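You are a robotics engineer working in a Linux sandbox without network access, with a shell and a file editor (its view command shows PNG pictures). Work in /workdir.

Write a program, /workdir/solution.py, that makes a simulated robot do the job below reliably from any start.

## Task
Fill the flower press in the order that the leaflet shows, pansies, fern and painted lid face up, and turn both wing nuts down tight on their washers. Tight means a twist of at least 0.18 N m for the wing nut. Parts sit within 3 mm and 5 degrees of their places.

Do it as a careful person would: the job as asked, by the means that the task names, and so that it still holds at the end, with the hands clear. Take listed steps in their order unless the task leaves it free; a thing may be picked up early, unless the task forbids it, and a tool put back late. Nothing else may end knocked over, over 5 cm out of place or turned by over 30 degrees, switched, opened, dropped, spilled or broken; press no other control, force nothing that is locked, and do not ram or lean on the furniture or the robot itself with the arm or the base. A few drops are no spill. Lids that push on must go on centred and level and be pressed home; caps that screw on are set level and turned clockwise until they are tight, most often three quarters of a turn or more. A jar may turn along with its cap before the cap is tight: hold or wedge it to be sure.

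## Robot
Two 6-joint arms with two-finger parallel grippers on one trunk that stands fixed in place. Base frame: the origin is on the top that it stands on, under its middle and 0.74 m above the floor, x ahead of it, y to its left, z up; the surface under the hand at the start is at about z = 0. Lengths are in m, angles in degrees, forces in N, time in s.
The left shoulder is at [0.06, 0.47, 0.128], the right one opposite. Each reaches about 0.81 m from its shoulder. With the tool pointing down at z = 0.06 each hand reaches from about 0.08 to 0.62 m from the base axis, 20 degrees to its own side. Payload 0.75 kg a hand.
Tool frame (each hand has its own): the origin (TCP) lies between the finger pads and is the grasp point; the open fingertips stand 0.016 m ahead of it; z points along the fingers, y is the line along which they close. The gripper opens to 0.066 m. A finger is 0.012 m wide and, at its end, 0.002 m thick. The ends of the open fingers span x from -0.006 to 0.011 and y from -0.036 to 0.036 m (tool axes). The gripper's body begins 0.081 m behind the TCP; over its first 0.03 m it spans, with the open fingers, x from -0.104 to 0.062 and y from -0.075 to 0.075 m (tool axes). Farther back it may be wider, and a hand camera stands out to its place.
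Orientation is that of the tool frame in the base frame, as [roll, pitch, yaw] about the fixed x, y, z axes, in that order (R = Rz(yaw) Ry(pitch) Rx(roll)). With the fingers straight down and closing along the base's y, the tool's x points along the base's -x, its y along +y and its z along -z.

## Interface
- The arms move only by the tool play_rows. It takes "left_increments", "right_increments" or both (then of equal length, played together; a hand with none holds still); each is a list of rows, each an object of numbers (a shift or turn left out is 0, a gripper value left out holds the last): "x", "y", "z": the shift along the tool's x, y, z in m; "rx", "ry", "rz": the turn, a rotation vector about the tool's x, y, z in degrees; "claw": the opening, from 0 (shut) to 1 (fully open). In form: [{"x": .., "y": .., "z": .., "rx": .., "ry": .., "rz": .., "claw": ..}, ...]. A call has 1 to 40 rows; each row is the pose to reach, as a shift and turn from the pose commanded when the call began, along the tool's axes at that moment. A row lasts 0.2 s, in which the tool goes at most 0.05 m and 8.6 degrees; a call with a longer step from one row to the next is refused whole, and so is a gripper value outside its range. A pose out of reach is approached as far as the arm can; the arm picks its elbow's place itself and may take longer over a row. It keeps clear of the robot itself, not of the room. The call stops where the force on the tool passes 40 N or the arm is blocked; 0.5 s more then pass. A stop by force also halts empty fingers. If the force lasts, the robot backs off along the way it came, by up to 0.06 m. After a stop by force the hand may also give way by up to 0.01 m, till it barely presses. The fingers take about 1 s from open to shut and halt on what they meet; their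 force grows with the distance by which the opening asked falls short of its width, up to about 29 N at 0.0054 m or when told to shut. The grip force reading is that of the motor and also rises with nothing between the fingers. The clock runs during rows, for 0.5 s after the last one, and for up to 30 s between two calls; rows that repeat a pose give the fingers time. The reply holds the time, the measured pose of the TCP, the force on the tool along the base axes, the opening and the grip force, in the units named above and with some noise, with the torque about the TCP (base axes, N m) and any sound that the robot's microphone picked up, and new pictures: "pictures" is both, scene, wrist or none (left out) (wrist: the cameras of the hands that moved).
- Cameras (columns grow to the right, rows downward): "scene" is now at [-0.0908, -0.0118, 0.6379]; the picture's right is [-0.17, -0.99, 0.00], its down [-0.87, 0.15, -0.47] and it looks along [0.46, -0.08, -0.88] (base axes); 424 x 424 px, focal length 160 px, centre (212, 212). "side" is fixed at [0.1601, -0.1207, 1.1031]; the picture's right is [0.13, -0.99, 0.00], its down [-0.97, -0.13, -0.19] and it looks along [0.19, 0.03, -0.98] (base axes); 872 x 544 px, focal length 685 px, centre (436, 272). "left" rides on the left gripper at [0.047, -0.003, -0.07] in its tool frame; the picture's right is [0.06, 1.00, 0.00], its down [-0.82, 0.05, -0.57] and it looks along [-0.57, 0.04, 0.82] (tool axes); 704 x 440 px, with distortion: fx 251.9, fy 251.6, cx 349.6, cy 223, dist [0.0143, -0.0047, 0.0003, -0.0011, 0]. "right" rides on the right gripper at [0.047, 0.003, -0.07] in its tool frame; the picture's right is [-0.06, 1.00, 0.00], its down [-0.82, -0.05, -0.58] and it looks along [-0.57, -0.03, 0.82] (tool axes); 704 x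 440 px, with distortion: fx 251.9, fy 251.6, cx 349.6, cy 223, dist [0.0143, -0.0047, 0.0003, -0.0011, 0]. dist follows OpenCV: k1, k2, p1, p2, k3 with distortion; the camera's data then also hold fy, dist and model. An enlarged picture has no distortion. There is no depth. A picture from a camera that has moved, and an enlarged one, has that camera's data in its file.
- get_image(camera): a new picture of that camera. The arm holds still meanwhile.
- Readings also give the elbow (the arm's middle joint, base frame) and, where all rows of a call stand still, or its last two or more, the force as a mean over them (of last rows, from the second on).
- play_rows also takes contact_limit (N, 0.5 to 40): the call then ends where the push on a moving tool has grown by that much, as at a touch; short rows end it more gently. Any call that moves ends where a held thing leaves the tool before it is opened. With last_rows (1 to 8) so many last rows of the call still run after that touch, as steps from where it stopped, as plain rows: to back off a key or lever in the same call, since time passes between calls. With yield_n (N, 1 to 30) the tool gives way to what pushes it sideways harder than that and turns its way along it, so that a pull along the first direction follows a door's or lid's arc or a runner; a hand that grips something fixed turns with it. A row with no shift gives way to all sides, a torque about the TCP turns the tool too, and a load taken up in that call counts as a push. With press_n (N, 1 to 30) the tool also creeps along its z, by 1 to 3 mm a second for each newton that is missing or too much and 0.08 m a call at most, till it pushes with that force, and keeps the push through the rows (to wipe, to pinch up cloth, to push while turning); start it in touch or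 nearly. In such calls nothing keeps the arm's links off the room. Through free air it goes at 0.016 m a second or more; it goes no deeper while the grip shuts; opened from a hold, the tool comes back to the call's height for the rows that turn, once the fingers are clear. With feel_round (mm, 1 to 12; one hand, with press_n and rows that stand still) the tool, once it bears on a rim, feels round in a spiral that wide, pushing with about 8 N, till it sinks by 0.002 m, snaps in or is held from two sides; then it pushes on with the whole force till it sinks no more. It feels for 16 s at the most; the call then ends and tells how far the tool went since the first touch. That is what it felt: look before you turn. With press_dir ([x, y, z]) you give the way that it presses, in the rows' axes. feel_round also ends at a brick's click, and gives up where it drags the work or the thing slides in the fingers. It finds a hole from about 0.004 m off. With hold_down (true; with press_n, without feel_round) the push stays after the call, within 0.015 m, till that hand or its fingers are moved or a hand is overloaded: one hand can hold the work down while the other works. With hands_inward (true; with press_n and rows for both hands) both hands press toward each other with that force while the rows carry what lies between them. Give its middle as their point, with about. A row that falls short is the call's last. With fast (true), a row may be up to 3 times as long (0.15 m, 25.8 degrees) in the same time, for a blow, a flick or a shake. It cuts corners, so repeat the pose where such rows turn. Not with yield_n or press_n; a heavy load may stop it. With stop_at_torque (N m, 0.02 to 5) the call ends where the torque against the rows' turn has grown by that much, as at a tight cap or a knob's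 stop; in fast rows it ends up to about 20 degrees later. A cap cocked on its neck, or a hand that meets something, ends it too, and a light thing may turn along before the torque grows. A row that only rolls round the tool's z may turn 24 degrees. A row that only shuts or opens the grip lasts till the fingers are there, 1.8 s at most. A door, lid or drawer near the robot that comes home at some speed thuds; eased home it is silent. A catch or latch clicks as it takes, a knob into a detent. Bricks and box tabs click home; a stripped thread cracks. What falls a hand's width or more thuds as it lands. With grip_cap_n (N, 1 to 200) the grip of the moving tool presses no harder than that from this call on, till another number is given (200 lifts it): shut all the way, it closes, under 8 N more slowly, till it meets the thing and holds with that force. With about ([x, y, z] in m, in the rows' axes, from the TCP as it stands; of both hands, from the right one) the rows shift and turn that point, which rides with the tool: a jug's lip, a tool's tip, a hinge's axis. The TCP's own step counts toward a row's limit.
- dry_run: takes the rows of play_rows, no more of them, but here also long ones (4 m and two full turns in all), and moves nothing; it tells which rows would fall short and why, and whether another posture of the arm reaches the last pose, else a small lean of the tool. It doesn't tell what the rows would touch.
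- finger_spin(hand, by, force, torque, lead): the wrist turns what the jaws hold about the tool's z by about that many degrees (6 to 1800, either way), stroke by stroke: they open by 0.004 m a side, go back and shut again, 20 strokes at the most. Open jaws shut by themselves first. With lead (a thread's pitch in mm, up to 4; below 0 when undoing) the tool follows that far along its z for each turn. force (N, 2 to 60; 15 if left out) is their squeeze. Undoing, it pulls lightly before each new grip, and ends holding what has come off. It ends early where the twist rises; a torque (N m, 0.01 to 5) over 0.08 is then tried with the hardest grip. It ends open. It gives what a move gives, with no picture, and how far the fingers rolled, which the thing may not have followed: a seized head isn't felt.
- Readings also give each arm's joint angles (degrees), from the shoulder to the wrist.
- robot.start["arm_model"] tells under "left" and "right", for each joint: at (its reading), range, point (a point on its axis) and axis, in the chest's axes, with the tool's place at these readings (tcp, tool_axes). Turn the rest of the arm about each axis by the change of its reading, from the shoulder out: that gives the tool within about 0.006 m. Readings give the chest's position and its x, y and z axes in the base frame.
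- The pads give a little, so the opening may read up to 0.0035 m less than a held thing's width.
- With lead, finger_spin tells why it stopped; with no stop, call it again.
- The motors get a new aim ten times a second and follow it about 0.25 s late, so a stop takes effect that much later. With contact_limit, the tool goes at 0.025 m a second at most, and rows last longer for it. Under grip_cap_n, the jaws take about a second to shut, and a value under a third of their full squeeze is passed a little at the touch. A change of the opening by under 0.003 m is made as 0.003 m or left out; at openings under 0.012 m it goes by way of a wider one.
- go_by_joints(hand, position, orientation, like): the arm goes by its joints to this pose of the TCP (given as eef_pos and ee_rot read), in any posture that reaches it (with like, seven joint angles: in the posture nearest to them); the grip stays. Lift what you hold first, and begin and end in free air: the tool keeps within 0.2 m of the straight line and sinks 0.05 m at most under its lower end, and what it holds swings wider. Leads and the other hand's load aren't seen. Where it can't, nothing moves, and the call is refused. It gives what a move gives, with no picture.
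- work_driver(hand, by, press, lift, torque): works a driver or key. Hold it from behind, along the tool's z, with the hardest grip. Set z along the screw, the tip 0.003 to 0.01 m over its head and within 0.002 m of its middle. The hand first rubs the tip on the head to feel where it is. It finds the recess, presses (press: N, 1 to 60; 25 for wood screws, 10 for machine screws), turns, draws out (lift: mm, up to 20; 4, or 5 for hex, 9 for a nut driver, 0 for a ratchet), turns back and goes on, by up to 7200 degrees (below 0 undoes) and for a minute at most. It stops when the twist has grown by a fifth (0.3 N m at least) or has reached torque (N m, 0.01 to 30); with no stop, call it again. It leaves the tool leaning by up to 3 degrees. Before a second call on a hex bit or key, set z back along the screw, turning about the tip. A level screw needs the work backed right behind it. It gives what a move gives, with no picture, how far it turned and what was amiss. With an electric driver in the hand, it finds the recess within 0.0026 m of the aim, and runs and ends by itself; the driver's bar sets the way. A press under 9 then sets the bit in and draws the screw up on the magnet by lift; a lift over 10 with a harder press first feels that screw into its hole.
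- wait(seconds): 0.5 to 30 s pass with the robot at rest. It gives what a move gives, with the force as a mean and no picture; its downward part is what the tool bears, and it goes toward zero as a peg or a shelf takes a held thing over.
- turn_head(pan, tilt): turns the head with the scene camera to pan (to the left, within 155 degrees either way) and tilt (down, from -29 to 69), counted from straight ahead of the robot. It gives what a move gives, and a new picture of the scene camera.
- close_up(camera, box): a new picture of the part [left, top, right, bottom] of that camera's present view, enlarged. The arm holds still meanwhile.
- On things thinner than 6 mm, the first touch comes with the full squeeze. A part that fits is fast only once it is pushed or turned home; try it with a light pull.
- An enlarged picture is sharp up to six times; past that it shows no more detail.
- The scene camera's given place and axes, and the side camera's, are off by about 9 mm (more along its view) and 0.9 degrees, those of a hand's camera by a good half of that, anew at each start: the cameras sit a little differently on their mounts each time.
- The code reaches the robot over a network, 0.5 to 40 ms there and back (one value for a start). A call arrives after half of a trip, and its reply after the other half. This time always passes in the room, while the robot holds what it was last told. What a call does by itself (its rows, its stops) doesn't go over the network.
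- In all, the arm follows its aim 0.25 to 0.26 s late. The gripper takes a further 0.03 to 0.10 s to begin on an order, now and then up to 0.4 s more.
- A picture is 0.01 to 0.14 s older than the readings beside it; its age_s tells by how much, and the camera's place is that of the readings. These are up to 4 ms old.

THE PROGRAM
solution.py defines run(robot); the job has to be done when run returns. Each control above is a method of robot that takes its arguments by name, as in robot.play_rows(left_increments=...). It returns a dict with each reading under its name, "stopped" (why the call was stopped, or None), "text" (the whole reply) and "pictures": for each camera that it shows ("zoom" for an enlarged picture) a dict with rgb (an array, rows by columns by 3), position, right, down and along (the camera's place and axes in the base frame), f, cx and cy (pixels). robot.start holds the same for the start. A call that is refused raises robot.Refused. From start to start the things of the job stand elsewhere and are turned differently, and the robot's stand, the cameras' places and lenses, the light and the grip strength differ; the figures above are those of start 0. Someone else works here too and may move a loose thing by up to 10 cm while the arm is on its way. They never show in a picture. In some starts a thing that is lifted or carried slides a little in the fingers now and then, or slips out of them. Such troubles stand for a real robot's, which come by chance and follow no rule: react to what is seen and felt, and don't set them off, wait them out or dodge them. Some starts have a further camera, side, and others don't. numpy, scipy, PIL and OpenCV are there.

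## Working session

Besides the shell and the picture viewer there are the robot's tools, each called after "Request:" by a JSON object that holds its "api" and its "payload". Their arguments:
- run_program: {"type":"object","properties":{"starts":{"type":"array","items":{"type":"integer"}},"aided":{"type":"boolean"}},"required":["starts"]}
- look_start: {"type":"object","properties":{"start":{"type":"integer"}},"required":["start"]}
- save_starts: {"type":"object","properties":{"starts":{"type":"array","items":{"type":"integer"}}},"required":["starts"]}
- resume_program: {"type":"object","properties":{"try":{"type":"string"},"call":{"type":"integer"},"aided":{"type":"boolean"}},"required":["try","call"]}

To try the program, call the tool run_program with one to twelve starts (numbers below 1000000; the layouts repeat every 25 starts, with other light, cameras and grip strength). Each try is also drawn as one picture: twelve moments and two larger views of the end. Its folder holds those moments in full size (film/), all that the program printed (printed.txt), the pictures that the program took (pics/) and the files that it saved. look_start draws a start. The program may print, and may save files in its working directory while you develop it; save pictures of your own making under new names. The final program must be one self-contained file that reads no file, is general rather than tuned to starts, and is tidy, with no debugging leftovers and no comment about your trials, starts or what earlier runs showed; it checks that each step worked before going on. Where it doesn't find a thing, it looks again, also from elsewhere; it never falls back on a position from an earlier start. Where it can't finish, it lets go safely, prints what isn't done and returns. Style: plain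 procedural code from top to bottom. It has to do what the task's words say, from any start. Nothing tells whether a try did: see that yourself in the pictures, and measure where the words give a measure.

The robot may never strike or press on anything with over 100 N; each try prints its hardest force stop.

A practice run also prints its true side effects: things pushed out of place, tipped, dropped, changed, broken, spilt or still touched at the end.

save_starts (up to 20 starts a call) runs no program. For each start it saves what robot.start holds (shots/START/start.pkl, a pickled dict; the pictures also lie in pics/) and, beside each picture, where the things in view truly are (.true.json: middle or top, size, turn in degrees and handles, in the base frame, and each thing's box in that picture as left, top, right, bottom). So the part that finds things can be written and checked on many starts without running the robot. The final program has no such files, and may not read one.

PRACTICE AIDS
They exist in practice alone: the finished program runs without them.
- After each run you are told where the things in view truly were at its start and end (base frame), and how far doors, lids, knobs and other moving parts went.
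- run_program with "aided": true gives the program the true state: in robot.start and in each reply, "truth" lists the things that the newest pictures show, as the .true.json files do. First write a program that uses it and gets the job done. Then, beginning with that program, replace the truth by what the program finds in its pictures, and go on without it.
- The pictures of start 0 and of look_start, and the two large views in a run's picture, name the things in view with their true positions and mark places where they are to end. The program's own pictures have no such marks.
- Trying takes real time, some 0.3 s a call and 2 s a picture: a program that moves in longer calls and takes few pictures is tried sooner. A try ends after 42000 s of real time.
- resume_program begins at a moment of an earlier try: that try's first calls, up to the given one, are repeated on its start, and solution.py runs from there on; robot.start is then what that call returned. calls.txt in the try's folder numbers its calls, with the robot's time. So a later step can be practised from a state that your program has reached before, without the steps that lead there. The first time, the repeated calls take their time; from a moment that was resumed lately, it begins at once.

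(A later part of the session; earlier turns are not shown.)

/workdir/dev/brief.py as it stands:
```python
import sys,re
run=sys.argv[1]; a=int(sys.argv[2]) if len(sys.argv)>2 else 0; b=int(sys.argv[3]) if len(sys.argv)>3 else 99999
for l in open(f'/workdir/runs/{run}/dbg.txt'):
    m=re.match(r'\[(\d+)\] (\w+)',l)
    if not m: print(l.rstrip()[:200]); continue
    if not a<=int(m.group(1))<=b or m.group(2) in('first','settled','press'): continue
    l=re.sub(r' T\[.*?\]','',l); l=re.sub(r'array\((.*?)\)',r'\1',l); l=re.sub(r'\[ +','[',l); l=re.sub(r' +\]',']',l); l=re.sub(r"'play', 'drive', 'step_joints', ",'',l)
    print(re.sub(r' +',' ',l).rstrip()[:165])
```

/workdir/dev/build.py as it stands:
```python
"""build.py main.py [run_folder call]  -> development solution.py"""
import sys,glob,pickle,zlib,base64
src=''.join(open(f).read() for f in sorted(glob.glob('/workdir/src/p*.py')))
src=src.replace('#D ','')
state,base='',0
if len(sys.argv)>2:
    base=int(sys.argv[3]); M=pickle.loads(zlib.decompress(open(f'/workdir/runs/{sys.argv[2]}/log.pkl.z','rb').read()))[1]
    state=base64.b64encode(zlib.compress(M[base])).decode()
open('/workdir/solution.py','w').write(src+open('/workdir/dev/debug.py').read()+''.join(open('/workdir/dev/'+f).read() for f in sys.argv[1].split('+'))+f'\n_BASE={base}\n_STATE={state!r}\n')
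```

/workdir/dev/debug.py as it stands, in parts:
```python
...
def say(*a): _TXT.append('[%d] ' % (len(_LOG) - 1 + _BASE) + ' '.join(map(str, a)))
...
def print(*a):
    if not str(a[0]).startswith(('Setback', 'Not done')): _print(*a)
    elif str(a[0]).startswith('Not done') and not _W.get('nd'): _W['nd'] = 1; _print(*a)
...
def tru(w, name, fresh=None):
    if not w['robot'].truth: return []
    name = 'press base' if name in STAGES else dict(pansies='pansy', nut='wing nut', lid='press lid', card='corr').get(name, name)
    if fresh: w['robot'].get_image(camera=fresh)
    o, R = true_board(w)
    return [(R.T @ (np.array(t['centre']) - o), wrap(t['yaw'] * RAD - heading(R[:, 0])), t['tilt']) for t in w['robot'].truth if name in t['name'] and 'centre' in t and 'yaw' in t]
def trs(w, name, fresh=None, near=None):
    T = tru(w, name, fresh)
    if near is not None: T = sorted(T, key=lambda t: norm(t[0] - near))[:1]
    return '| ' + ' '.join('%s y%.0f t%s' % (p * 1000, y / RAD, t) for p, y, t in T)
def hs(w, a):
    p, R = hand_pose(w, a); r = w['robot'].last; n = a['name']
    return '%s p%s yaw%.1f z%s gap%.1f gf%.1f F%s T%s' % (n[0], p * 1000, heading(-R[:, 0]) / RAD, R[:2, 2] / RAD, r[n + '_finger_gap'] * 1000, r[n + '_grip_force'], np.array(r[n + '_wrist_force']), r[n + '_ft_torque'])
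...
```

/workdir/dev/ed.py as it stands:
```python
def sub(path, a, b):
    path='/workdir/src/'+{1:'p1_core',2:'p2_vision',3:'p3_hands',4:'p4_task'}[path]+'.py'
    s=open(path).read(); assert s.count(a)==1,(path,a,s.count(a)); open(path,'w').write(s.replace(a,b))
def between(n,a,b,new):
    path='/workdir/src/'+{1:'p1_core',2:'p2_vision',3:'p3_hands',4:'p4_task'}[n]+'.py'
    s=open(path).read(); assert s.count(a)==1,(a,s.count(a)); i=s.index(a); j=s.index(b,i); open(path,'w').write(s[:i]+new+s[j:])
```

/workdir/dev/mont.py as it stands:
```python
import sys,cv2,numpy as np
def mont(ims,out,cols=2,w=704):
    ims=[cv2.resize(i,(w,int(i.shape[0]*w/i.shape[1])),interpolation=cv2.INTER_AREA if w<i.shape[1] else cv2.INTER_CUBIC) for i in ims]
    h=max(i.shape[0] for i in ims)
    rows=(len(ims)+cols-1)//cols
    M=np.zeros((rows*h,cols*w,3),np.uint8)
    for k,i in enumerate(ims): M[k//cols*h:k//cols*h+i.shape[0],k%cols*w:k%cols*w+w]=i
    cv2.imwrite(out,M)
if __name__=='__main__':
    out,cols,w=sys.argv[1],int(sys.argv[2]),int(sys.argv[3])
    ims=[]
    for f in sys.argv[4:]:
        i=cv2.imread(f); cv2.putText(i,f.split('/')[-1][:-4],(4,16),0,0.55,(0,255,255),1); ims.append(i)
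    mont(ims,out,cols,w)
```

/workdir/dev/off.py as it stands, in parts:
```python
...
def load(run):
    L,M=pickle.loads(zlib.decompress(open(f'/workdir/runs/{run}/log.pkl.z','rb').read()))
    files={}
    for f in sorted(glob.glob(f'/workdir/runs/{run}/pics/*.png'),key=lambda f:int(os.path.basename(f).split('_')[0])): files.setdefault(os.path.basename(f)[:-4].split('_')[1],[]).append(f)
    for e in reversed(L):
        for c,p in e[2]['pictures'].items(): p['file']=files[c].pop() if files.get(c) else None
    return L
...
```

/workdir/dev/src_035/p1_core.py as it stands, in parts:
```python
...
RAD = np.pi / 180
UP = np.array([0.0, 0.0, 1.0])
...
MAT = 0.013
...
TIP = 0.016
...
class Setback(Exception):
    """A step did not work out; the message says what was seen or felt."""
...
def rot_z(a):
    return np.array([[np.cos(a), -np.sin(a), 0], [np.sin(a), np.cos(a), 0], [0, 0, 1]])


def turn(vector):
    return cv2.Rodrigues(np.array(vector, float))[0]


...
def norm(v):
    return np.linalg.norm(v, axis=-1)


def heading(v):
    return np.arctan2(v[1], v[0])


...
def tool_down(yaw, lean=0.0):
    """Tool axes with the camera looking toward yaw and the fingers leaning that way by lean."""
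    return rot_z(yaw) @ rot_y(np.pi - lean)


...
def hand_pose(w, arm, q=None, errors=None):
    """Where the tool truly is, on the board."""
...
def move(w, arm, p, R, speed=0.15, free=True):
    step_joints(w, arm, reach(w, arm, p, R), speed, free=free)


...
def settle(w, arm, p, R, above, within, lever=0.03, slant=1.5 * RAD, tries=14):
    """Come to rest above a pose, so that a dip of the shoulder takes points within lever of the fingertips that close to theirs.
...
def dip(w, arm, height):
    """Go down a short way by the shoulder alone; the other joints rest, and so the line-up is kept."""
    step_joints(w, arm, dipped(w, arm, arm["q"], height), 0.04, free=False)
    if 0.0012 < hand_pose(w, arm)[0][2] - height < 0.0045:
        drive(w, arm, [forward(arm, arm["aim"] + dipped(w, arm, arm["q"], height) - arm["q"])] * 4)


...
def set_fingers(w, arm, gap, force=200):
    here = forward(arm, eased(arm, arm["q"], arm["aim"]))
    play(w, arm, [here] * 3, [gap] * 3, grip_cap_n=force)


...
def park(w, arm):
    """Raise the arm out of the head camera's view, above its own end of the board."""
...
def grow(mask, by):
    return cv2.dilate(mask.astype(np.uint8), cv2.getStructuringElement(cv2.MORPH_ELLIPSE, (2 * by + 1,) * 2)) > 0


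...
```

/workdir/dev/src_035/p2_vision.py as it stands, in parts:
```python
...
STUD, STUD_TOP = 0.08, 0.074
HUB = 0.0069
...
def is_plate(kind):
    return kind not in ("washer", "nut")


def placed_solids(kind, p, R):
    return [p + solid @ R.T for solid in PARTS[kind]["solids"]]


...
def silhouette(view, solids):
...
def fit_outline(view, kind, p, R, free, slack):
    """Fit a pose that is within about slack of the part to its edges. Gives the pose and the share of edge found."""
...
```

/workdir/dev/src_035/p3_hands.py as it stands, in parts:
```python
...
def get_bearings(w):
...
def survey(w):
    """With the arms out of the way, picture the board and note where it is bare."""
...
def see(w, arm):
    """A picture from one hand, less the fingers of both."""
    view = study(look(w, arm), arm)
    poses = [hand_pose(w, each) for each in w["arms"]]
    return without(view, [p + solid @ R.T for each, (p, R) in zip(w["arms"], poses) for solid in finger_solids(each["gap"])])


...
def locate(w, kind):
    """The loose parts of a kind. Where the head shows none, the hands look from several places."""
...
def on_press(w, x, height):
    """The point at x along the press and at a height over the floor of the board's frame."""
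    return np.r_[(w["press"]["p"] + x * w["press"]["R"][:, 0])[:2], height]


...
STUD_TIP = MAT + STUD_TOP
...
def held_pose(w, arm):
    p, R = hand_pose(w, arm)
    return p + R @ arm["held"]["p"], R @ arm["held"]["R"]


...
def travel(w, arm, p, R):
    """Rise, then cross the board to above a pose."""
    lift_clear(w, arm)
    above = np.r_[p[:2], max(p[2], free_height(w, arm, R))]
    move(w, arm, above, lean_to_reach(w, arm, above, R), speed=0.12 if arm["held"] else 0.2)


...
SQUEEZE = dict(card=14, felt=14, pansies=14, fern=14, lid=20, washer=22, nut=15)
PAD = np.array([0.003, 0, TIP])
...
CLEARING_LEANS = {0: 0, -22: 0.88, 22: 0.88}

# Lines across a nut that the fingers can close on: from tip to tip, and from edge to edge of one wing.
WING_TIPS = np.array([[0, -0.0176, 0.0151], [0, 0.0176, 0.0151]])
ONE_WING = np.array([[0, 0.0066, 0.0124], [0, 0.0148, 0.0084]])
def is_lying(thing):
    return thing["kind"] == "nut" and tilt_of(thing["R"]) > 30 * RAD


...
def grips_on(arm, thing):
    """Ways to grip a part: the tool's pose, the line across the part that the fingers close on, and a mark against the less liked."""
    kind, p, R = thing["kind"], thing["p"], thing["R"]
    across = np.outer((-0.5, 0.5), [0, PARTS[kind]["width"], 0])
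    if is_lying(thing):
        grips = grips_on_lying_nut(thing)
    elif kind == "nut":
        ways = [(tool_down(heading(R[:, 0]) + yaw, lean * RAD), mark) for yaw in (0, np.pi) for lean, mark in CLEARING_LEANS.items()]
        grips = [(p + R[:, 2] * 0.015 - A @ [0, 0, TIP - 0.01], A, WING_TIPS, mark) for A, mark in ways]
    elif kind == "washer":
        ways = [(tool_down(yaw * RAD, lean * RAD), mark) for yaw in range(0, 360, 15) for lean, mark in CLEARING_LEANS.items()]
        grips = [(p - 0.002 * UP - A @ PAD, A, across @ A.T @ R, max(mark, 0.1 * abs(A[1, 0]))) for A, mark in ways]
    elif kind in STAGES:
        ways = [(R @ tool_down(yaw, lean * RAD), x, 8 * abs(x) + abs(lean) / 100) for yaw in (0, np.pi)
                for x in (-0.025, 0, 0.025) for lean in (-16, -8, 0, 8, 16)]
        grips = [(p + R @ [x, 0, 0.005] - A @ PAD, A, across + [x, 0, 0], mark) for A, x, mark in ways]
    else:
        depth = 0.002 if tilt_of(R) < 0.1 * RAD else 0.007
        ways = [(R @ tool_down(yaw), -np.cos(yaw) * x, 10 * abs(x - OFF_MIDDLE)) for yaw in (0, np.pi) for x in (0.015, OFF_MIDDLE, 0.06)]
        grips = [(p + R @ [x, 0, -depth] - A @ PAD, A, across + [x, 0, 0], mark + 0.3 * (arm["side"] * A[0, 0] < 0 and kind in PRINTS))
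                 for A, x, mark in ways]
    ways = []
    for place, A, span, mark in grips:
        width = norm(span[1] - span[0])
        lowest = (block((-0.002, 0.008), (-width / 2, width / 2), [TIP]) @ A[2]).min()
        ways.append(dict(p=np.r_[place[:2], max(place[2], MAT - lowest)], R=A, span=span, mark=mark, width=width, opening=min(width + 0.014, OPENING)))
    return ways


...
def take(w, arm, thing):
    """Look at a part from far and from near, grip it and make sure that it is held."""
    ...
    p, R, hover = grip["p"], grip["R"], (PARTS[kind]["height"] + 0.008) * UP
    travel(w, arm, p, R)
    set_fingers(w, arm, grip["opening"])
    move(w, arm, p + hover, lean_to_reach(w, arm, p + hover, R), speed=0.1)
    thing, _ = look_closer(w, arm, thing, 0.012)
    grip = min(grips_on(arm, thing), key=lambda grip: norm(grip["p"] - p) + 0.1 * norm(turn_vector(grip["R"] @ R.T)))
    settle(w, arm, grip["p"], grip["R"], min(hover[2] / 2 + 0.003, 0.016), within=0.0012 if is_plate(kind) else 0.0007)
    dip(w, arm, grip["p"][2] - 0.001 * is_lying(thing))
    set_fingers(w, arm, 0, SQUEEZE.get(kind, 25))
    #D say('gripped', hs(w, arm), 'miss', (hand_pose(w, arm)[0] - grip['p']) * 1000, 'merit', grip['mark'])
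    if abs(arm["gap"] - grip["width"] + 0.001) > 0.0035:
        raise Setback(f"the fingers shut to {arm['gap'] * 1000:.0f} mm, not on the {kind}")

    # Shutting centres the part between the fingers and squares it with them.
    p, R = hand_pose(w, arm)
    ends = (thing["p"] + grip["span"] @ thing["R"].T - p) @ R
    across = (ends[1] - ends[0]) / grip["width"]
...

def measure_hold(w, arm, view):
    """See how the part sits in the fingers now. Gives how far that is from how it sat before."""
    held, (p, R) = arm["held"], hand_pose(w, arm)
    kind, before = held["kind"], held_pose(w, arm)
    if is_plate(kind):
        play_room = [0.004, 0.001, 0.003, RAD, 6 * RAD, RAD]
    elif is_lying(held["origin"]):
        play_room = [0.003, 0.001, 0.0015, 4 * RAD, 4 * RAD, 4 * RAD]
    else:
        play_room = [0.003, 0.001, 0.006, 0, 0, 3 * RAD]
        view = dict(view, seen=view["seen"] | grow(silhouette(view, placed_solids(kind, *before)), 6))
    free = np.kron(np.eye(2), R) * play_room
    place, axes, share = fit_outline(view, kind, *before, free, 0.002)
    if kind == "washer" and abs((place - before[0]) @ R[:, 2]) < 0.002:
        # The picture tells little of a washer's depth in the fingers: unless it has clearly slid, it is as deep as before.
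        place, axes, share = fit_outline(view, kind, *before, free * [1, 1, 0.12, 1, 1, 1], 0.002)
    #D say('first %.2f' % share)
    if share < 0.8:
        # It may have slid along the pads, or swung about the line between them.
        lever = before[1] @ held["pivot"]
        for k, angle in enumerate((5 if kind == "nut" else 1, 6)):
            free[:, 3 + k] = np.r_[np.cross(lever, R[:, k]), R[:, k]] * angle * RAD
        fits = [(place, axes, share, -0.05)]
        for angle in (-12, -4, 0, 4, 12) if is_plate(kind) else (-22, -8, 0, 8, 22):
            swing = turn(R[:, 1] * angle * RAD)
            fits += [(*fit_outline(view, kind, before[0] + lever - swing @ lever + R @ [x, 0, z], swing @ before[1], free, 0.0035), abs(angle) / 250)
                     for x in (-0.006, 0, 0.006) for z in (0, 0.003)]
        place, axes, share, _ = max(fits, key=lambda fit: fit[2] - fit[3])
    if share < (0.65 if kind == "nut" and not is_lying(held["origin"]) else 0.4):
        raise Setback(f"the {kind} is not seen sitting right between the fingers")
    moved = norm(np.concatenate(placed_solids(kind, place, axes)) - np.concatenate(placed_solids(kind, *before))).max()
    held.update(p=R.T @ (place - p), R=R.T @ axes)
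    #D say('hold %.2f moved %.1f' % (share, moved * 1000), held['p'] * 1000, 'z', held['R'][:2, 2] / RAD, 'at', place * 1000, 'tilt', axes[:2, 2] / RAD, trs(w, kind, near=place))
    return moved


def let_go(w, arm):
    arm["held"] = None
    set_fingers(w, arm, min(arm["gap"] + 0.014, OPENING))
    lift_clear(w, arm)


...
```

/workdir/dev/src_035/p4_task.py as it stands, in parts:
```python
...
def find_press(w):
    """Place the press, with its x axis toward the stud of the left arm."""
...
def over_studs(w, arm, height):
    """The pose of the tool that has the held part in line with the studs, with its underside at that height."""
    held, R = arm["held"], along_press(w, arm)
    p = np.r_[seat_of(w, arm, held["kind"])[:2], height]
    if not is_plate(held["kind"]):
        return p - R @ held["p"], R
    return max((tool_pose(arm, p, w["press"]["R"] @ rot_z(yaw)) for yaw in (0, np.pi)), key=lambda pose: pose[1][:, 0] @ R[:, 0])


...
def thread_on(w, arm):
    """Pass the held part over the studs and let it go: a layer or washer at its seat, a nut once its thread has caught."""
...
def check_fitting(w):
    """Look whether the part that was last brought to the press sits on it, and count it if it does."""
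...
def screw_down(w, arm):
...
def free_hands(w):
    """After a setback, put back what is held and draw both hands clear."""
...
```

```bash
cd /workdir && grep MARK runs/035_start15/dbg.txt | tail -6 && cat dev/ed.py && cat > dev/e1.py <<'E'
exec(open('dev/ed.py').read())
between(3,'def measure_hold(','def let_go(','''def measure_hold(w, arm, view):
    """See how the part sits in the fingers now. Gives how far that is from how it sat before."""
    held, (p, R) = arm["held"], hand_pose(w, arm)
    kind, before = held["kind"], held_pose(w, arm)
    upright_nut = kind == "nut" and not is_lying(held["origin"])
    if is_plate(kind):
        play_room = [0.004, 0.001, 0.003, RAD, 6 * RAD, RAD]
    elif is_lying(held["origin"]):
        play_room = [0.003, 0.001, 0.0015, 4 * RAD, 4 * RAD, 4 * RAD]
    else:
        play_room = [0.003, 0.001, 0.006, 0, 0, 3 * RAD]
        view = dict(view, seen=view["seen"] | grow(silhouette(view, placed_solids(kind, *before)), 6))
    free = np.kron(np.eye(2), R) * play_room
    swinging, lever = free.copy(), before[1] @ held["pivot"]
    for k, angle in enumerate((8 if kind == "nut" else 1, 6)):
        swinging[:, 3 + k] = np.r_[np.cross(lever, R[:, k]), R[:, k]] * angle * RAD
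    place, axes, share = fit_outline(view, kind, *before, free, 0.002)
    if upright_nut:
        place, axes, share = fit_outline(view, kind, place, axes, swinging, 0.0015)
    if kind == "washer" and abs((place - before[0]) @ R[:, 2]) < 0.002:
        # The picture tells little of a washer's depth in the fingers: unless it has clearly slid, it is as deep as before.
        place, axes, share = fit_outline(view, kind, *before, free * [1, 1, 0.12, 1, 1, 1], 0.002)
    #D say('first %.2f' % share)
    if share < 0.8:
        # It may have slid along the pads, or swung about the line between them.
        fits = [(place, axes, share, -0.05)]
        for angle in (-12, -4, 0, 4, 12) if is_plate(kind) else (-22, -8, 0, 8, 22):
            swing = turn(R[:, 1] * angle * RAD)
            fits += [(*fit_outline(view, kind, before[0] + lever - swing @ lever + R @ [x, 0, z], swing @ before[1], swinging, 0.0035), abs(angle) / 250)
                     for x in (-0.006, 0, 0.006) for z in (0, 0.003)]
        place, axes, share, _ = max(fits, key=lambda fit: fit[2] - fit[3])
    if share < (0.65 if upright_nut else 0.4):
        raise Setback(f"the {kind} is not seen sitting right between the fingers")
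    moved = norm(np.concatenate(placed_solids(kind, place, axes)) - np.concatenate(placed_solids(kind, *before))).max()
    held.update(p=R.T @ (place - p), R=R.T @ axes)
    #D say('hold %.2f moved %.1f' % (share, moved * 1000), held['p'] * 1000, 'z', held['R'][:2, 2] / RAD, 'at', place * 1000, 'tilt', axes[:2, 2] / RAD, trs(w, kind, near=place))
    return moved


''')
sub(3,'A @ [0, 0, TIP - 0.01], A, WING_TIPS','A @ [0.002, 0, TIP - 0.01], A, WING_TIPS')
sub(4,'''    if not is_plate(held["kind"]):
        return p - R @ held["p"], R
''','''    if held["kind"] == "nut":
        # A nut rights itself about the line between the fingers, but not in the plane of its wings.
        R = R @ turn([-np.arcsin(held["R"][1, 2]), 0, 0])
    if not is_plate(held["kind"]):
        return p - R @ held["p"], R
''')
E
python3 dev/e1.py && cat > dev/m_two.py <<'E'

def pictures(w, arm):
    for yaw in (np.pi * (arm["side"] > 0), np.pi / 2):
        for off in (0.06, 0.085):
            R = w["press"]["R"] @ tool_down(yaw)
            travel(w, arm, on_press(w, STUD * arm["side"], 0) + R @ [off, 0, 0], R)
            see(w, arm); say('pic', arm['name'], arm['held']['kind'], round(yaw / RAD), off, trs(w, 'base'))
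def true_press(w):
    t = tru(w, 'base')[0]
    w["press"].update(p=np.r_[t[0][:2], MAT], R=rot_z(t[1] % np.pi))
def trial(w, arm, off, last=False):
    travel(w, arm, *over_studs(w, arm, STUD_TIP)); measure_hold(w, arm, see(w, arm)); true_press(w)
    p, R = over_studs(w, arm, STUD_TIP - 0.001); d = R @ np.r_[off, 0] / 1000
    settle(w, arm, p + d, R, 0.007, within=0.0004, lever=0, slant=1.5 * RAD)
    say('TRIAL', off)
    for depth in (0.0025, 0.007):
        dip(w, arm, over_studs(w, arm, STUD_TIP - depth)[0][2])
        say('dipped', depth, hs(w, arm), held_pose(w, arm)[0] * 1000)
        if measure_hold(w, arm, see(w, arm)) > 0.002: break
    say('base', trs(w, 'base'))
    if last: return let_go(w, arm)
    move(w, arm, hand_pose(w, arm)[0] + 0.02 * UP, hand_pose(w, arm)[1], speed=0.04)
def main(w, resumed):
    for kind in ('washer', 'nut'):
        for arm in w["arms"]:
            try:
                get_bearings(w); survey(w); find_press(w)
                thing = max(locate(w, kind)[:sum(kind not in f for f in w["fitted"].values())], key=lambda t: arm["side"] * t["p"][1])
                take(w, arm, thing); pictures(w, arm)
                if kind == 'washer': thread_on(w, arm)
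                else:
                    w["in doubt"] = (arm, kind)
                    for off in [(0, 0), (1.2, 0), (0, -1.2), (-2, 0), (3.5, 0), (0, 2)] if arm['side'] > 0 else [(0, 0), (-1.2, 0), (0, 1.2), (0, -3), (1.5, 1.5)]:
                        trial(w, arm, off)
                    trial(w, arm, (0, 0), True)
                check_fitting(w)
                if kind == 'nut': park(w, arm); screw_down(w, arm)
            except (Setback, w["robot"].Refused) as s:
                say('SETBACK', s); free_hands(w)
E
python3 - <<'E'
import numpy as np,glob
exec(''.join(open(f).read() for f in sorted(glob.glob('/workdir/src/p*.py'))))
H=turn([0.1,0,0])@np.diag([1,-1,-1.])   # held R
R=tool_down(0.3); R2=R@turn([-np.arcsin(H[1,2]),0,0]); print((R2@H)[:,2])
E
```

```text
[409] MARK next: put on layer 7 (card) t=740 cpu=79
[445] MARK next: put on layer 8 (lid) t=799 cpu=86
[485] MARK next: put on the left washer t=866 cpu=93
[524] MARK next: put on the right washer t=930 cpu=100
[564] MARK next: put on the left wing nut t=995 cpu=106
[638] MARK next: put on the left wing nut t=1146 cpu=144
def sub(path, a, b):
    path='/workdir/src/'+{1:'p1_core',2:'p2_vision',3:'p3_hands',4:'p4_task'}[path]+'.py'
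    s=open(path).read(); assert s.count(a)==1,(path,a,s.count(a)); open(path,'w').write(s.replace(a,b))
def between(n,a,b,new):
    path='/workdir/src/'+{1:'p1_core',2:'p2_vision',3:'p3_hands',4:'p4_task'}[n]+'.py'
    s=open(path).read(); assert s.count(a)==1,(a,s.count(a)); i=s.index(a); j=s.index(b,i); open(path,'w').write(s[:i]+new+s[j:])
[-1.17285973e-16 -4.70015005e-17  1.00000000e+00]
```

```bash
cd /workdir && python3 dev/build.py m_two.py 035_start15 485
```

```text
(no output)
```

Request:
{"api": "resume_program", "payload": {"try": "035_start15", "call": 485, "aided": true}}

```text
start 15: the program ran to its end; ended at 1245 s after 220 calls; force stops 0; side effects: press nut2 is still touched; picture: runs/036_start15/film.png
truly, at the start (base frame, m): flower press base middle [0.443, -0.094, 0.05], turned 69.0 degrees; corrugated card middle [0.399, 0.064, 0.023], turned -180.0 degrees; pansy blotter middle [0.4, -0.332, 0.023], turned -180.0 degrees; felt pad middle [0.4, -0.248, 0.023], turned -180.0 degrees; corrugated card middle [0.399, 0.232, 0.023], turned -180.0 degrees; fern blotter middle [0.399, 0.148, 0.023], turned -180.0 degrees; felt pad middle [0.398, 0.316, 0.023], turned -180.0 degrees; corrugated card middle [0.401, -0.5, 0.023], turned -180.0 degrees; painted press lid middle [0.4, -0.416, 0.027], turned -180.0 degrees; thick washer middle [0.309, 0.003, 0.023], turned 90.0 degrees; thick washer middle [0.31, -0.187, 0.023], turned 90.0 degrees; wing nut middle [0.231, 0.077, 0.02], turned -77.0 degrees; wing nut middle [0.314, -0.032, 0.02], turned -18.0 degrees; flower press project board middle [0.38, -0.092, 0.011], turned -90.0 degrees; flower press leaflet middle [0.702, -0.101, 0.133], turned -88.0 degrees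; red cloth weight middle [0.663, 0.238, 0.05], turned 90.0 degrees
truly, at the end (base frame, m): flower press base middle [0.237, -0.011, 0.05], turned 90.0 degrees; corrugated card middle [0.236, -0.012, 0.032], turned -90.0 degrees; pansy blotter middle [0.236, -0.011, 0.036], turned -90.0 degrees; felt pad middle [0.236, -0.01, 0.04], turned -91.0 degrees; corrugated card middle [0.236, -0.011, 0.044], turned -91.0 degrees; fern blotter middle [0.237, -0.011, 0.048], turned -91.0 degrees; felt pad middle [0.237, -0.01, 0.051], turned 89.0 degrees; corrugated card middle [0.237, -0.011, 0.055], turned -90.0 degrees; painted press lid middle [0.237, -0.012, 0.063], turned -91.0 degrees; thick washer middle [0.237, 0.068, 0.071], turned 7.0 degrees; thick washer middle [0.236, -0.092, 0.071], turned 177.0 degrees; wing nut middle [0.225, 0.048, 0.076], turned 22.0 degrees; wing nut middle [0.243, -0.086, 0.134], turned -179.0 degrees; flower press project board middle [0.38, -0.092, 0.011], turned -90.0 degrees; dress form middle [0.65, 0.62, 0.424], turned to -0.0 degrees (shut 0.0, open 360.0)
truly, parts that move: dress form turns from 0 (shut) to 360 (open) degrees: -0 at the start, -0 to -0 on the way, -0 at the end
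calls 221 cpu 49 setbacks 0
```

```bash
cd /workdir && python3 dev/brief.py 036_start15 | grep -v -E "closer|located|\] base| pic " | cut -c1-150
```

```text
[503] gripped l p[-67.2 95.3 33.3] yaw-0.1 z[0. 0.8] gap23.1 gf19.1 F[3.4 -6.8 -0.1] miss [-0.2 0.2 -1.7] merit 0
[519] hold 0.82 moved 2.0 [2.9 0.1 13.2] z [5.2 -0.1] at [-143. 141.3 103.6] tilt [-0.1 5.2] | [-143.1 140.4 106.] y9 t1
[519] body 0.90 [-142.9 90.3 13.] 89.3 | [-144.3 90.5 50.] y90 t0
[519] studs 0.63 [-144.1 91.2 13.] 89.3
[522] hold 0.90 moved 0.9 [2.2 0.2 13.8] z [5.2 -0.1] at [-142.1 170.8 104.2] tilt [-0. 5.2] | [-142. 171.4 107.] y8 t1
[523] over l p[-142.7 168.3 108.7] yaw-90.7 z[0.4 -0.9] gap22.8 gf18.3 F[0.9 -2.5 0.6] [-142.4 170.3 94.9] -91.4
[525] dipped l p[-142.9 168.9 91.4] yaw-90.6 z[-0.4 1.1] gap22.8 gf18.9 F[-2.7 7.9 -2.] [-142.8 171.4 77.7] -91.2
[527] hold 0.88 moved 0.4 [1.9 0.3 14.] z [5.2 -0.] at [-143. 170.8 77.4] tilt [0.5 4.1] | [-143. 171.4 81.] y8 t2
[528] slid l p[-143.7 168.9 86.8] yaw-90.7 z[0. -0.1] gap22.8 gf18.4 F[5.9 -12.9 -0.6] [-143.4 170.8 72.8] -91.5
[533] seated washer 0.97 0.90 [-0.2 0.9 -0.4] [0. 0.] | [-144. 171.5 71.] y9 t0
[551] gripped r p[-67.4 -94.5 35.3] yaw0.1 z[-0.3 -0.1] gap23.1 gf19.5 F[0.1 0.9 0.3] miss [-0.2 0.4 0.3] merit 0
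[567] hold 0.86 moved 1.0 [1.9 0.1 15.] z [0.3 -0.] at [-144.7 42.3 100.1] tilt [-0. -0.1] | [-144.4 41.5 102.] y179 t0
[567] body 0.91 [-143. 91.2 13.] 89.7 | [-144.3 90.5 50.] y90 t0
[567] studs 0.59 [-144.2 91. 13.] 89.7
[570] hold 0.88 moved 0.2 [1.9 0.1 15.1] z [0.3 -0.] at [-144.9 12.2 101.] tilt [0.1 -0.4] | [-145.5 11.5 103.] y180 t0
[576] over r p[-144. 13.9 108.5] yaw89.7 z[0.5 1.2] gap23.1 gf19.2 F[1.1 3. 0.4] [-143.9 12.2 93.4] 90.0
[577] dipped r p[-145.2 12.6 93.3] yaw89.6 z[-0.6 -0.7] gap23.1 gf19.6 F[-3.1 -6.5 -0.5] [-145.5 10.5 78.2] 90.0
[579] hold 0.81 moved 0.5 [2. 0.1 14.6] z [0.3 -0.] at [-145.2 10.4 78.6] tilt [0.6 0.4] | [-145.5 9.5 81.] y180 t5
[580] slid r p[-143.9 13.2 88.6] yaw89.8 z[0.1 -0.3] gap23.1 gf19.8 F[3.1 5.6 2.4] [-144.1 11.2 74.] 90.1
[585] seated washer 0.91 0.93 [0.4 -0.2 -0.2] [0. 0.] | [-144.5 10.5 71.] y180 t0
[604] gripped l p[-128.5 312.2 35.1] yaw20.7 z[-0.1 0.1] gap35.0 gf12.5 F[-1.1 0.6 0.2] miss [-0.2 -0.1 1.1] merit 0
[620] hold 0.97 moved 8.3 [1.1 -5.2 19.] z [1.3 19.6] at [-151.1 170.3 102.5] tilt [19.8 1.] | [-148. 170.5 113.] y-0 t22
[621] TRIAL (0, 0)
[622] dipped 0.0025 l p[-145. 168.4 105.] yaw-90.1 z[19.5 -0.2] gap32.0 gf15.1 F[-1.6 3.8 2.5] [-143.4 169.5 85.4]
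[624] hold 0.97 moved 1.2 [1.4 -5.4 18.3] z [0.5 21.4] at [-143.8 169.2 86.1] tilt [2. 0.7] | [-144. 169.5 97.] y-0 t2
[625] SETBACK the nut is no longer between the fingers
[647] gripped r p[-131.5 -128. 35.] yaw16.8 z[-0.3 -0.4] gap33.3 gf9.3 F[0.5 2.1 -0.7] miss [-0.6 -1. 1.] merit 0
[663] hold 0.73 moved 4.7 [-1. 3.8 21.3] z [1.5 -12.3] at [-146.9 11.6 101.9] tilt [12.2 -1.3] | [-145.5 8.5 117.] y180 t20
[671] TRIAL (0, 0)
[672] dipped 0.0025 r p[-144.1 9.2 107.] yaw89.9 z[12.3 -0.3] gap31.3 gf16.3 F[-1.9 -5. 1.6] [-143.2 10.1 85.4]
[674] hold 0.92 moved 7.2 [1.6 5.9 16.] z [1.5 -18.1] at [-146.2 7.3 89.9] tilt [6. -1.2] | [-145.5 6.5 100.] y180 t8
[678] hold 0.94 moved 1.2 [2. 6. 15.3] z [1.4 -19.3] at [-144. 9.5 107.] tilt [1.3 -1.4] | [-143.5 9.4 116.] y180 t2
[684] TRIAL (-1.2, 0)
[685] dipped 0.0025 r p[-143.9 12.9 100.2] yaw90.0 z[19.2 -0.7] gap31.3 gf16.0 F[-2.3 -6.2 -0.2] [-144.4 10.7 83.8]
[687] hold 0.93 moved 0.4 [1.9 6.2 15.3] z [1. -20.1] at [-144.3 10.9 83.7] tilt [0.9 -0.3] | [-144.5 10.5 93.] y180 t1
[688] dipped 0.007 r p[-143.9 12.9 95.8] yaw89.8 z[19.1 -1.2] gap30.9 gf16.2 F[-2.2 -5.7 3.] [-144.6 10.6 79.3]
[690] hold 0.95 moved 0.7 [1.8 6.2 14.9] z [3.1 -19.9] at [-144.6 10.8 79.6] tilt [0.8 -1.8] | [-144.5 10.5 89.] y180 t1
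[695] hold 0.97 moved 2.7 [3.3 6.4 15.2] z [-7.1 -21.5] at [-144. 10.2 105.5] tilt [2.1 7.2] | [-143.5 11.4 115.] y178 t9
[699] TRIAL (0, 1.2)
[700] STOPPED ['dip', 'trial'] stopped in row 7 (right hand): the held thing left the tool; the commanded pose is now the
[700] SETBACK the right arm was stopped: stopped in row 7 (right hand): the held thing left the tool; the commanded pose is now the measured one
```

```bash
cd /workdir && cat > dev/t53.py <<'E'
exec(open('dev/off.py').read())
run,base,a,b=sys.argv[1],*map(int,sys.argv[2:5]); L=load(run)
for k in range(a-base,b-base):
    e=L[k]; r=e[2]
    print(k+base,e[0],r.get('time_s'),'gap',[round(r.get(h+'_finger_gap',0)*1000,1) for h in('left','right')],[(np.array(t['centre'])*1000,t['tilt']) for t in r.get('truth',[]) if 'wing nut' in t['name'] and t['centre'][2]>0.06] if r['pictures'] else '')
E
python3 dev/t53.py 036_start15 485 603 626 | grep -v wait;  python3 dev/t53.py 036_start15 485 647 664 | grep -v wait; grep -n "hub\|twisted" runs/035_start17/dbg.txt | cut -c1-200 | head -4
```

```text
603 play_rows 1071.3 gap [49.0, 37.1] 
604 play_rows 1072.5 gap [35.0, 37.1] 
605 play_rows 1074.6 gap [34.7, 37.1] 
606 play_rows 1080.4 gap [34.7, 37.1] 
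608 get_image None gap [0, 0] [(array([236., 141., 113.]), 0)]
609 play_rows 1083.7 gap [34.7, 37.1] 
611 get_image None gap [0, 0] [(array([234., 164., 114.]), 0)]
612 play_rows 1089.8 gap [32.0, 37.1] 
614 get_image None gap [0, 0] [(array([296.,  80., 113.]), 22)]
615 play_rows 1093.2 gap [32.0, 37.1] 
617 get_image None gap [0, 0] [(array([322.,  81., 115.]), 21)]
618 play_rows 1099.2 gap [32.0, 37.1] 
620 get_image None gap [0, 0] [(array([231.,  78., 113.]), 22)]
621 play_rows 1103.4 gap [32.0, 37.1] 
622 play_rows 1105.3 gap [32.0, 37.1] 
624 get_image None gap [0, 0] [(array([235.,  77.,  97.]), 2)]
625 play_rows 1108.5 gap [23.8, 37.1] 
647 play_rows 1153.3 gap [37.7, 33.3] 
648 play_rows 1155.5 gap [37.7, 32.3] 
649 play_rows 1159.8 gap [37.7, 31.3] 
651 get_image None gap [0, 0] [(array([225.,  60.,  76.]), 90), (array([ 232., -145.,  118.]), 20)]
652 play_rows 1163.1 gap [37.7, 31.3] 
654 get_image None gap [0, 0] [(array([225.,  60.,  76.]), 90), (array([ 232., -170.,  119.]), 19)]
655 play_rows 1169.2 gap [37.7, 31.3] 
657 get_image None gap [0, 0] [(array([225.,  60.,  76.]), 90), (array([298., -86., 117.]), 20)]
658 play_rows 1172.6 gap [37.7, 31.3] 
660 get_image None gap [0, 0] [(array([225.,  60.,  76.]), 90), (array([323., -85., 118.]), 20)]
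661 play_rows 1178.7 gap [37.7, 31.3] 
663 get_image None gap [0, 0] [(array([225.,  60.,  76.]), 90), (array([234., -84., 117.]), 20)]
268:[654] hub friction 0.06 l p[-143.   193.7   94.9] yaw-45.3 z[ 0.  -0.2] gap12.9 gf33.3 F[ 0.9 -0.2  0.3] T[0.18, -0.09, -0.05] q5 -26 | [-143.5  194.2   83. ] y-45 t0 | [-143.7  114.1   50. ] y90 
269:[668] twisted [0.0, 0.03, -0.06, 0.1, 0.13, 0.17, 0.22, 0.21, 0.19, 0.23, 0.27, 0.29, 0.26, 0.33, 0.31] l p[-141.9  194.1   94.8] yaw176.4 z[ 0.  -0.2] gap12.6 gf32.5 F[ 0.8 -3.2 -0.3] T[0.25, 0.0
320:[808] hub friction 0.04 r p[-142.2   33.8   94.9] yaw175.8 z[-0.  0.] gap12.9 gf32.9 F[0.5 2.6 0.9] T[-0.24, 0.16, -0.04] q5 -110 | [-141.    33.9   83. ] y-4 t0 | [-139.7  114.    50. ] y90 t0
321:[818] twisted [0.0, 0.09, 0.04, 0.13, 0.2, 0.23, 0.24, 0.22, 0.25, 0.32, 0.35] r p[-143.2   35.3   94.8] yaw77.2 z[0.  0.3] gap12.6 gf32.7 F[1.2 3.8 0.4] T[-0.09, 0.03, 0.39] q5 -11 | [-144.    33
```

```bash
cd /workdir && cat > dev/e2.py <<'E'
exec(open('dev/ed.py').read())
between(3,'''        ways = [(tool_down(heading(R[:, 0]) + yaw, lean * RAD), mark) for yaw in (0, np.pi) for lean, mark in CLEARING_LEANS.items()]''','''    elif kind == "washer":
        ways''','''        ways = [(R @ tool_down(yaw * RAD, lean * RAD), yaw % 180, mark) for yaw in range(0, 360, 90) for lean, mark in CLEARING_LEANS.items()]
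        grips = [(p + 0.001 * UP - A @ PAD, A, HUB_SIDES, mark) if by_hub else (p + 0.015 * UP - A @ (PAD - 0.01 * UP), A, WING_TIPS, 0.9)
                 for A, by_hub, mark in ways]
''')
sub(3,'''# Lines across a nut that the fingers can close on: from tip to tip, and from edge to edge of one wing.
''','''# Lines across a nut that the fingers can close on: through its hub, from tip to tip, and from edge to edge of one wing.
HUB_SIDES = np.array([[-HUB, 0, 0.005], [HUB, 0, 0.005]])
''')
sub(3,'''    set_fingers(w, arm, 0, SQUEEZE.get(kind, 25))''','''    set_fingers(w, arm, 0, 25 if grip["span"] is HUB_SIDES else SQUEEZE.get(kind, 25))''')
sub(4,'''        # A nut rights itself about the line between the fingers, but not in the plane of its wings.
        R = R @ turn([-np.arcsin(held["R"][1, 2]), 0, 0])
''','''        R = turn(np.cross(R @ held["R"][:, 2], UP)) @ R
''')
E
python3 dev/e2.py && python3 - <<'E'
s=open('/workdir/dev/m_two.py').read()
s=s.replace("take(w, arm, thing); pictures(w, arm)","take(w, arm, thing)\n                if kind == 'nut': pictures(w, arm)")
open('/workdir/dev/m_two.py','w').write(s)
E
python3 dev/build.py m_two.py 035_start15 485
```

```text
(no output)
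```

Request:
{"api": "resume_program", "payload": {"try": "035_start15", "call": 485, "aided": true}}

```text
start 15: the program ran to its end; ended at 1824 s after 552 calls; force stops 0; side effects: none; picture: runs/037_start15/film.png
truly, at the start (base frame, m): flower press base middle [0.443, -0.094, 0.05], turned 69.0 degrees; corrugated card middle [0.399, 0.064, 0.023], turned -180.0 degrees; pansy blotter middle [0.4, -0.332, 0.023], turned -180.0 degrees; felt pad middle [0.4, -0.248, 0.023], turned -180.0 degrees; corrugated card middle [0.399, 0.232, 0.023], turned -180.0 degrees; fern blotter middle [0.399, 0.148, 0.023], turned -180.0 degrees; felt pad middle [0.398, 0.316, 0.023], turned -180.0 degrees; corrugated card middle [0.401, -0.5, 0.023], turned -180.0 degrees; painted press lid middle [0.4, -0.416, 0.027], turned -180.0 degrees; thick washer middle [0.309, 0.003, 0.023], turned 90.0 degrees; thick washer middle [0.31, -0.187, 0.023], turned 90.0 degrees; wing nut middle [0.231, 0.077, 0.02], turned -77.0 degrees; wing nut middle [0.314, -0.032, 0.02], turned -18.0 degrees; flower press project board middle [0.38, -0.092, 0.011], turned -90.0 degrees; flower press leaflet middle [0.702, -0.101, 0.133], turned -88.0 degrees; red cloth weight middle [0.663, 0.238, 0.05], turned 90.0 degrees
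truly, at the end (base frame, m): flower press base middle [0.205, -0.018, 0.05], turned 101.0 degrees; corrugated card middle [0.205, -0.019, 0.032], turned -78.0 degrees; pansy blotter middle [0.204, -0.018, 0.036], turned -78.0 degrees; felt pad middle [0.204, -0.017, 0.04], turned -78.0 degrees; corrugated card middle [0.205, -0.018, 0.044], turned -79.0 degrees; fern blotter middle [0.206, -0.019, 0.048], turned -79.0 degrees; felt pad middle [0.205, -0.018, 0.052], turned 101.0 degrees; corrugated card middle [0.205, -0.018, 0.056], turned -79.0 degrees; painted press lid middle [0.205, -0.018, 0.064], turned -79.0 degrees; thick washer middle [0.189, 0.06, 0.071], turned 11.0 degrees; thick washer middle [0.22, -0.096, 0.071], turned -170.0 degrees; wing nut middle [0.189, 0.061, 0.083], turned -59.0 degrees; wing nut middle [0.22, -0.096, 0.083], turned 82.0 degrees; flower press project board middle [0.38, -0.092, 0.011], turned -90.0 degrees
truly, parts that move: dress form turns from 0 (shut) to 360 (open) degrees: -0 at the start, -0 to -0 on the way, -0 at the end
calls 553 cpu 57 setbacks 0
```

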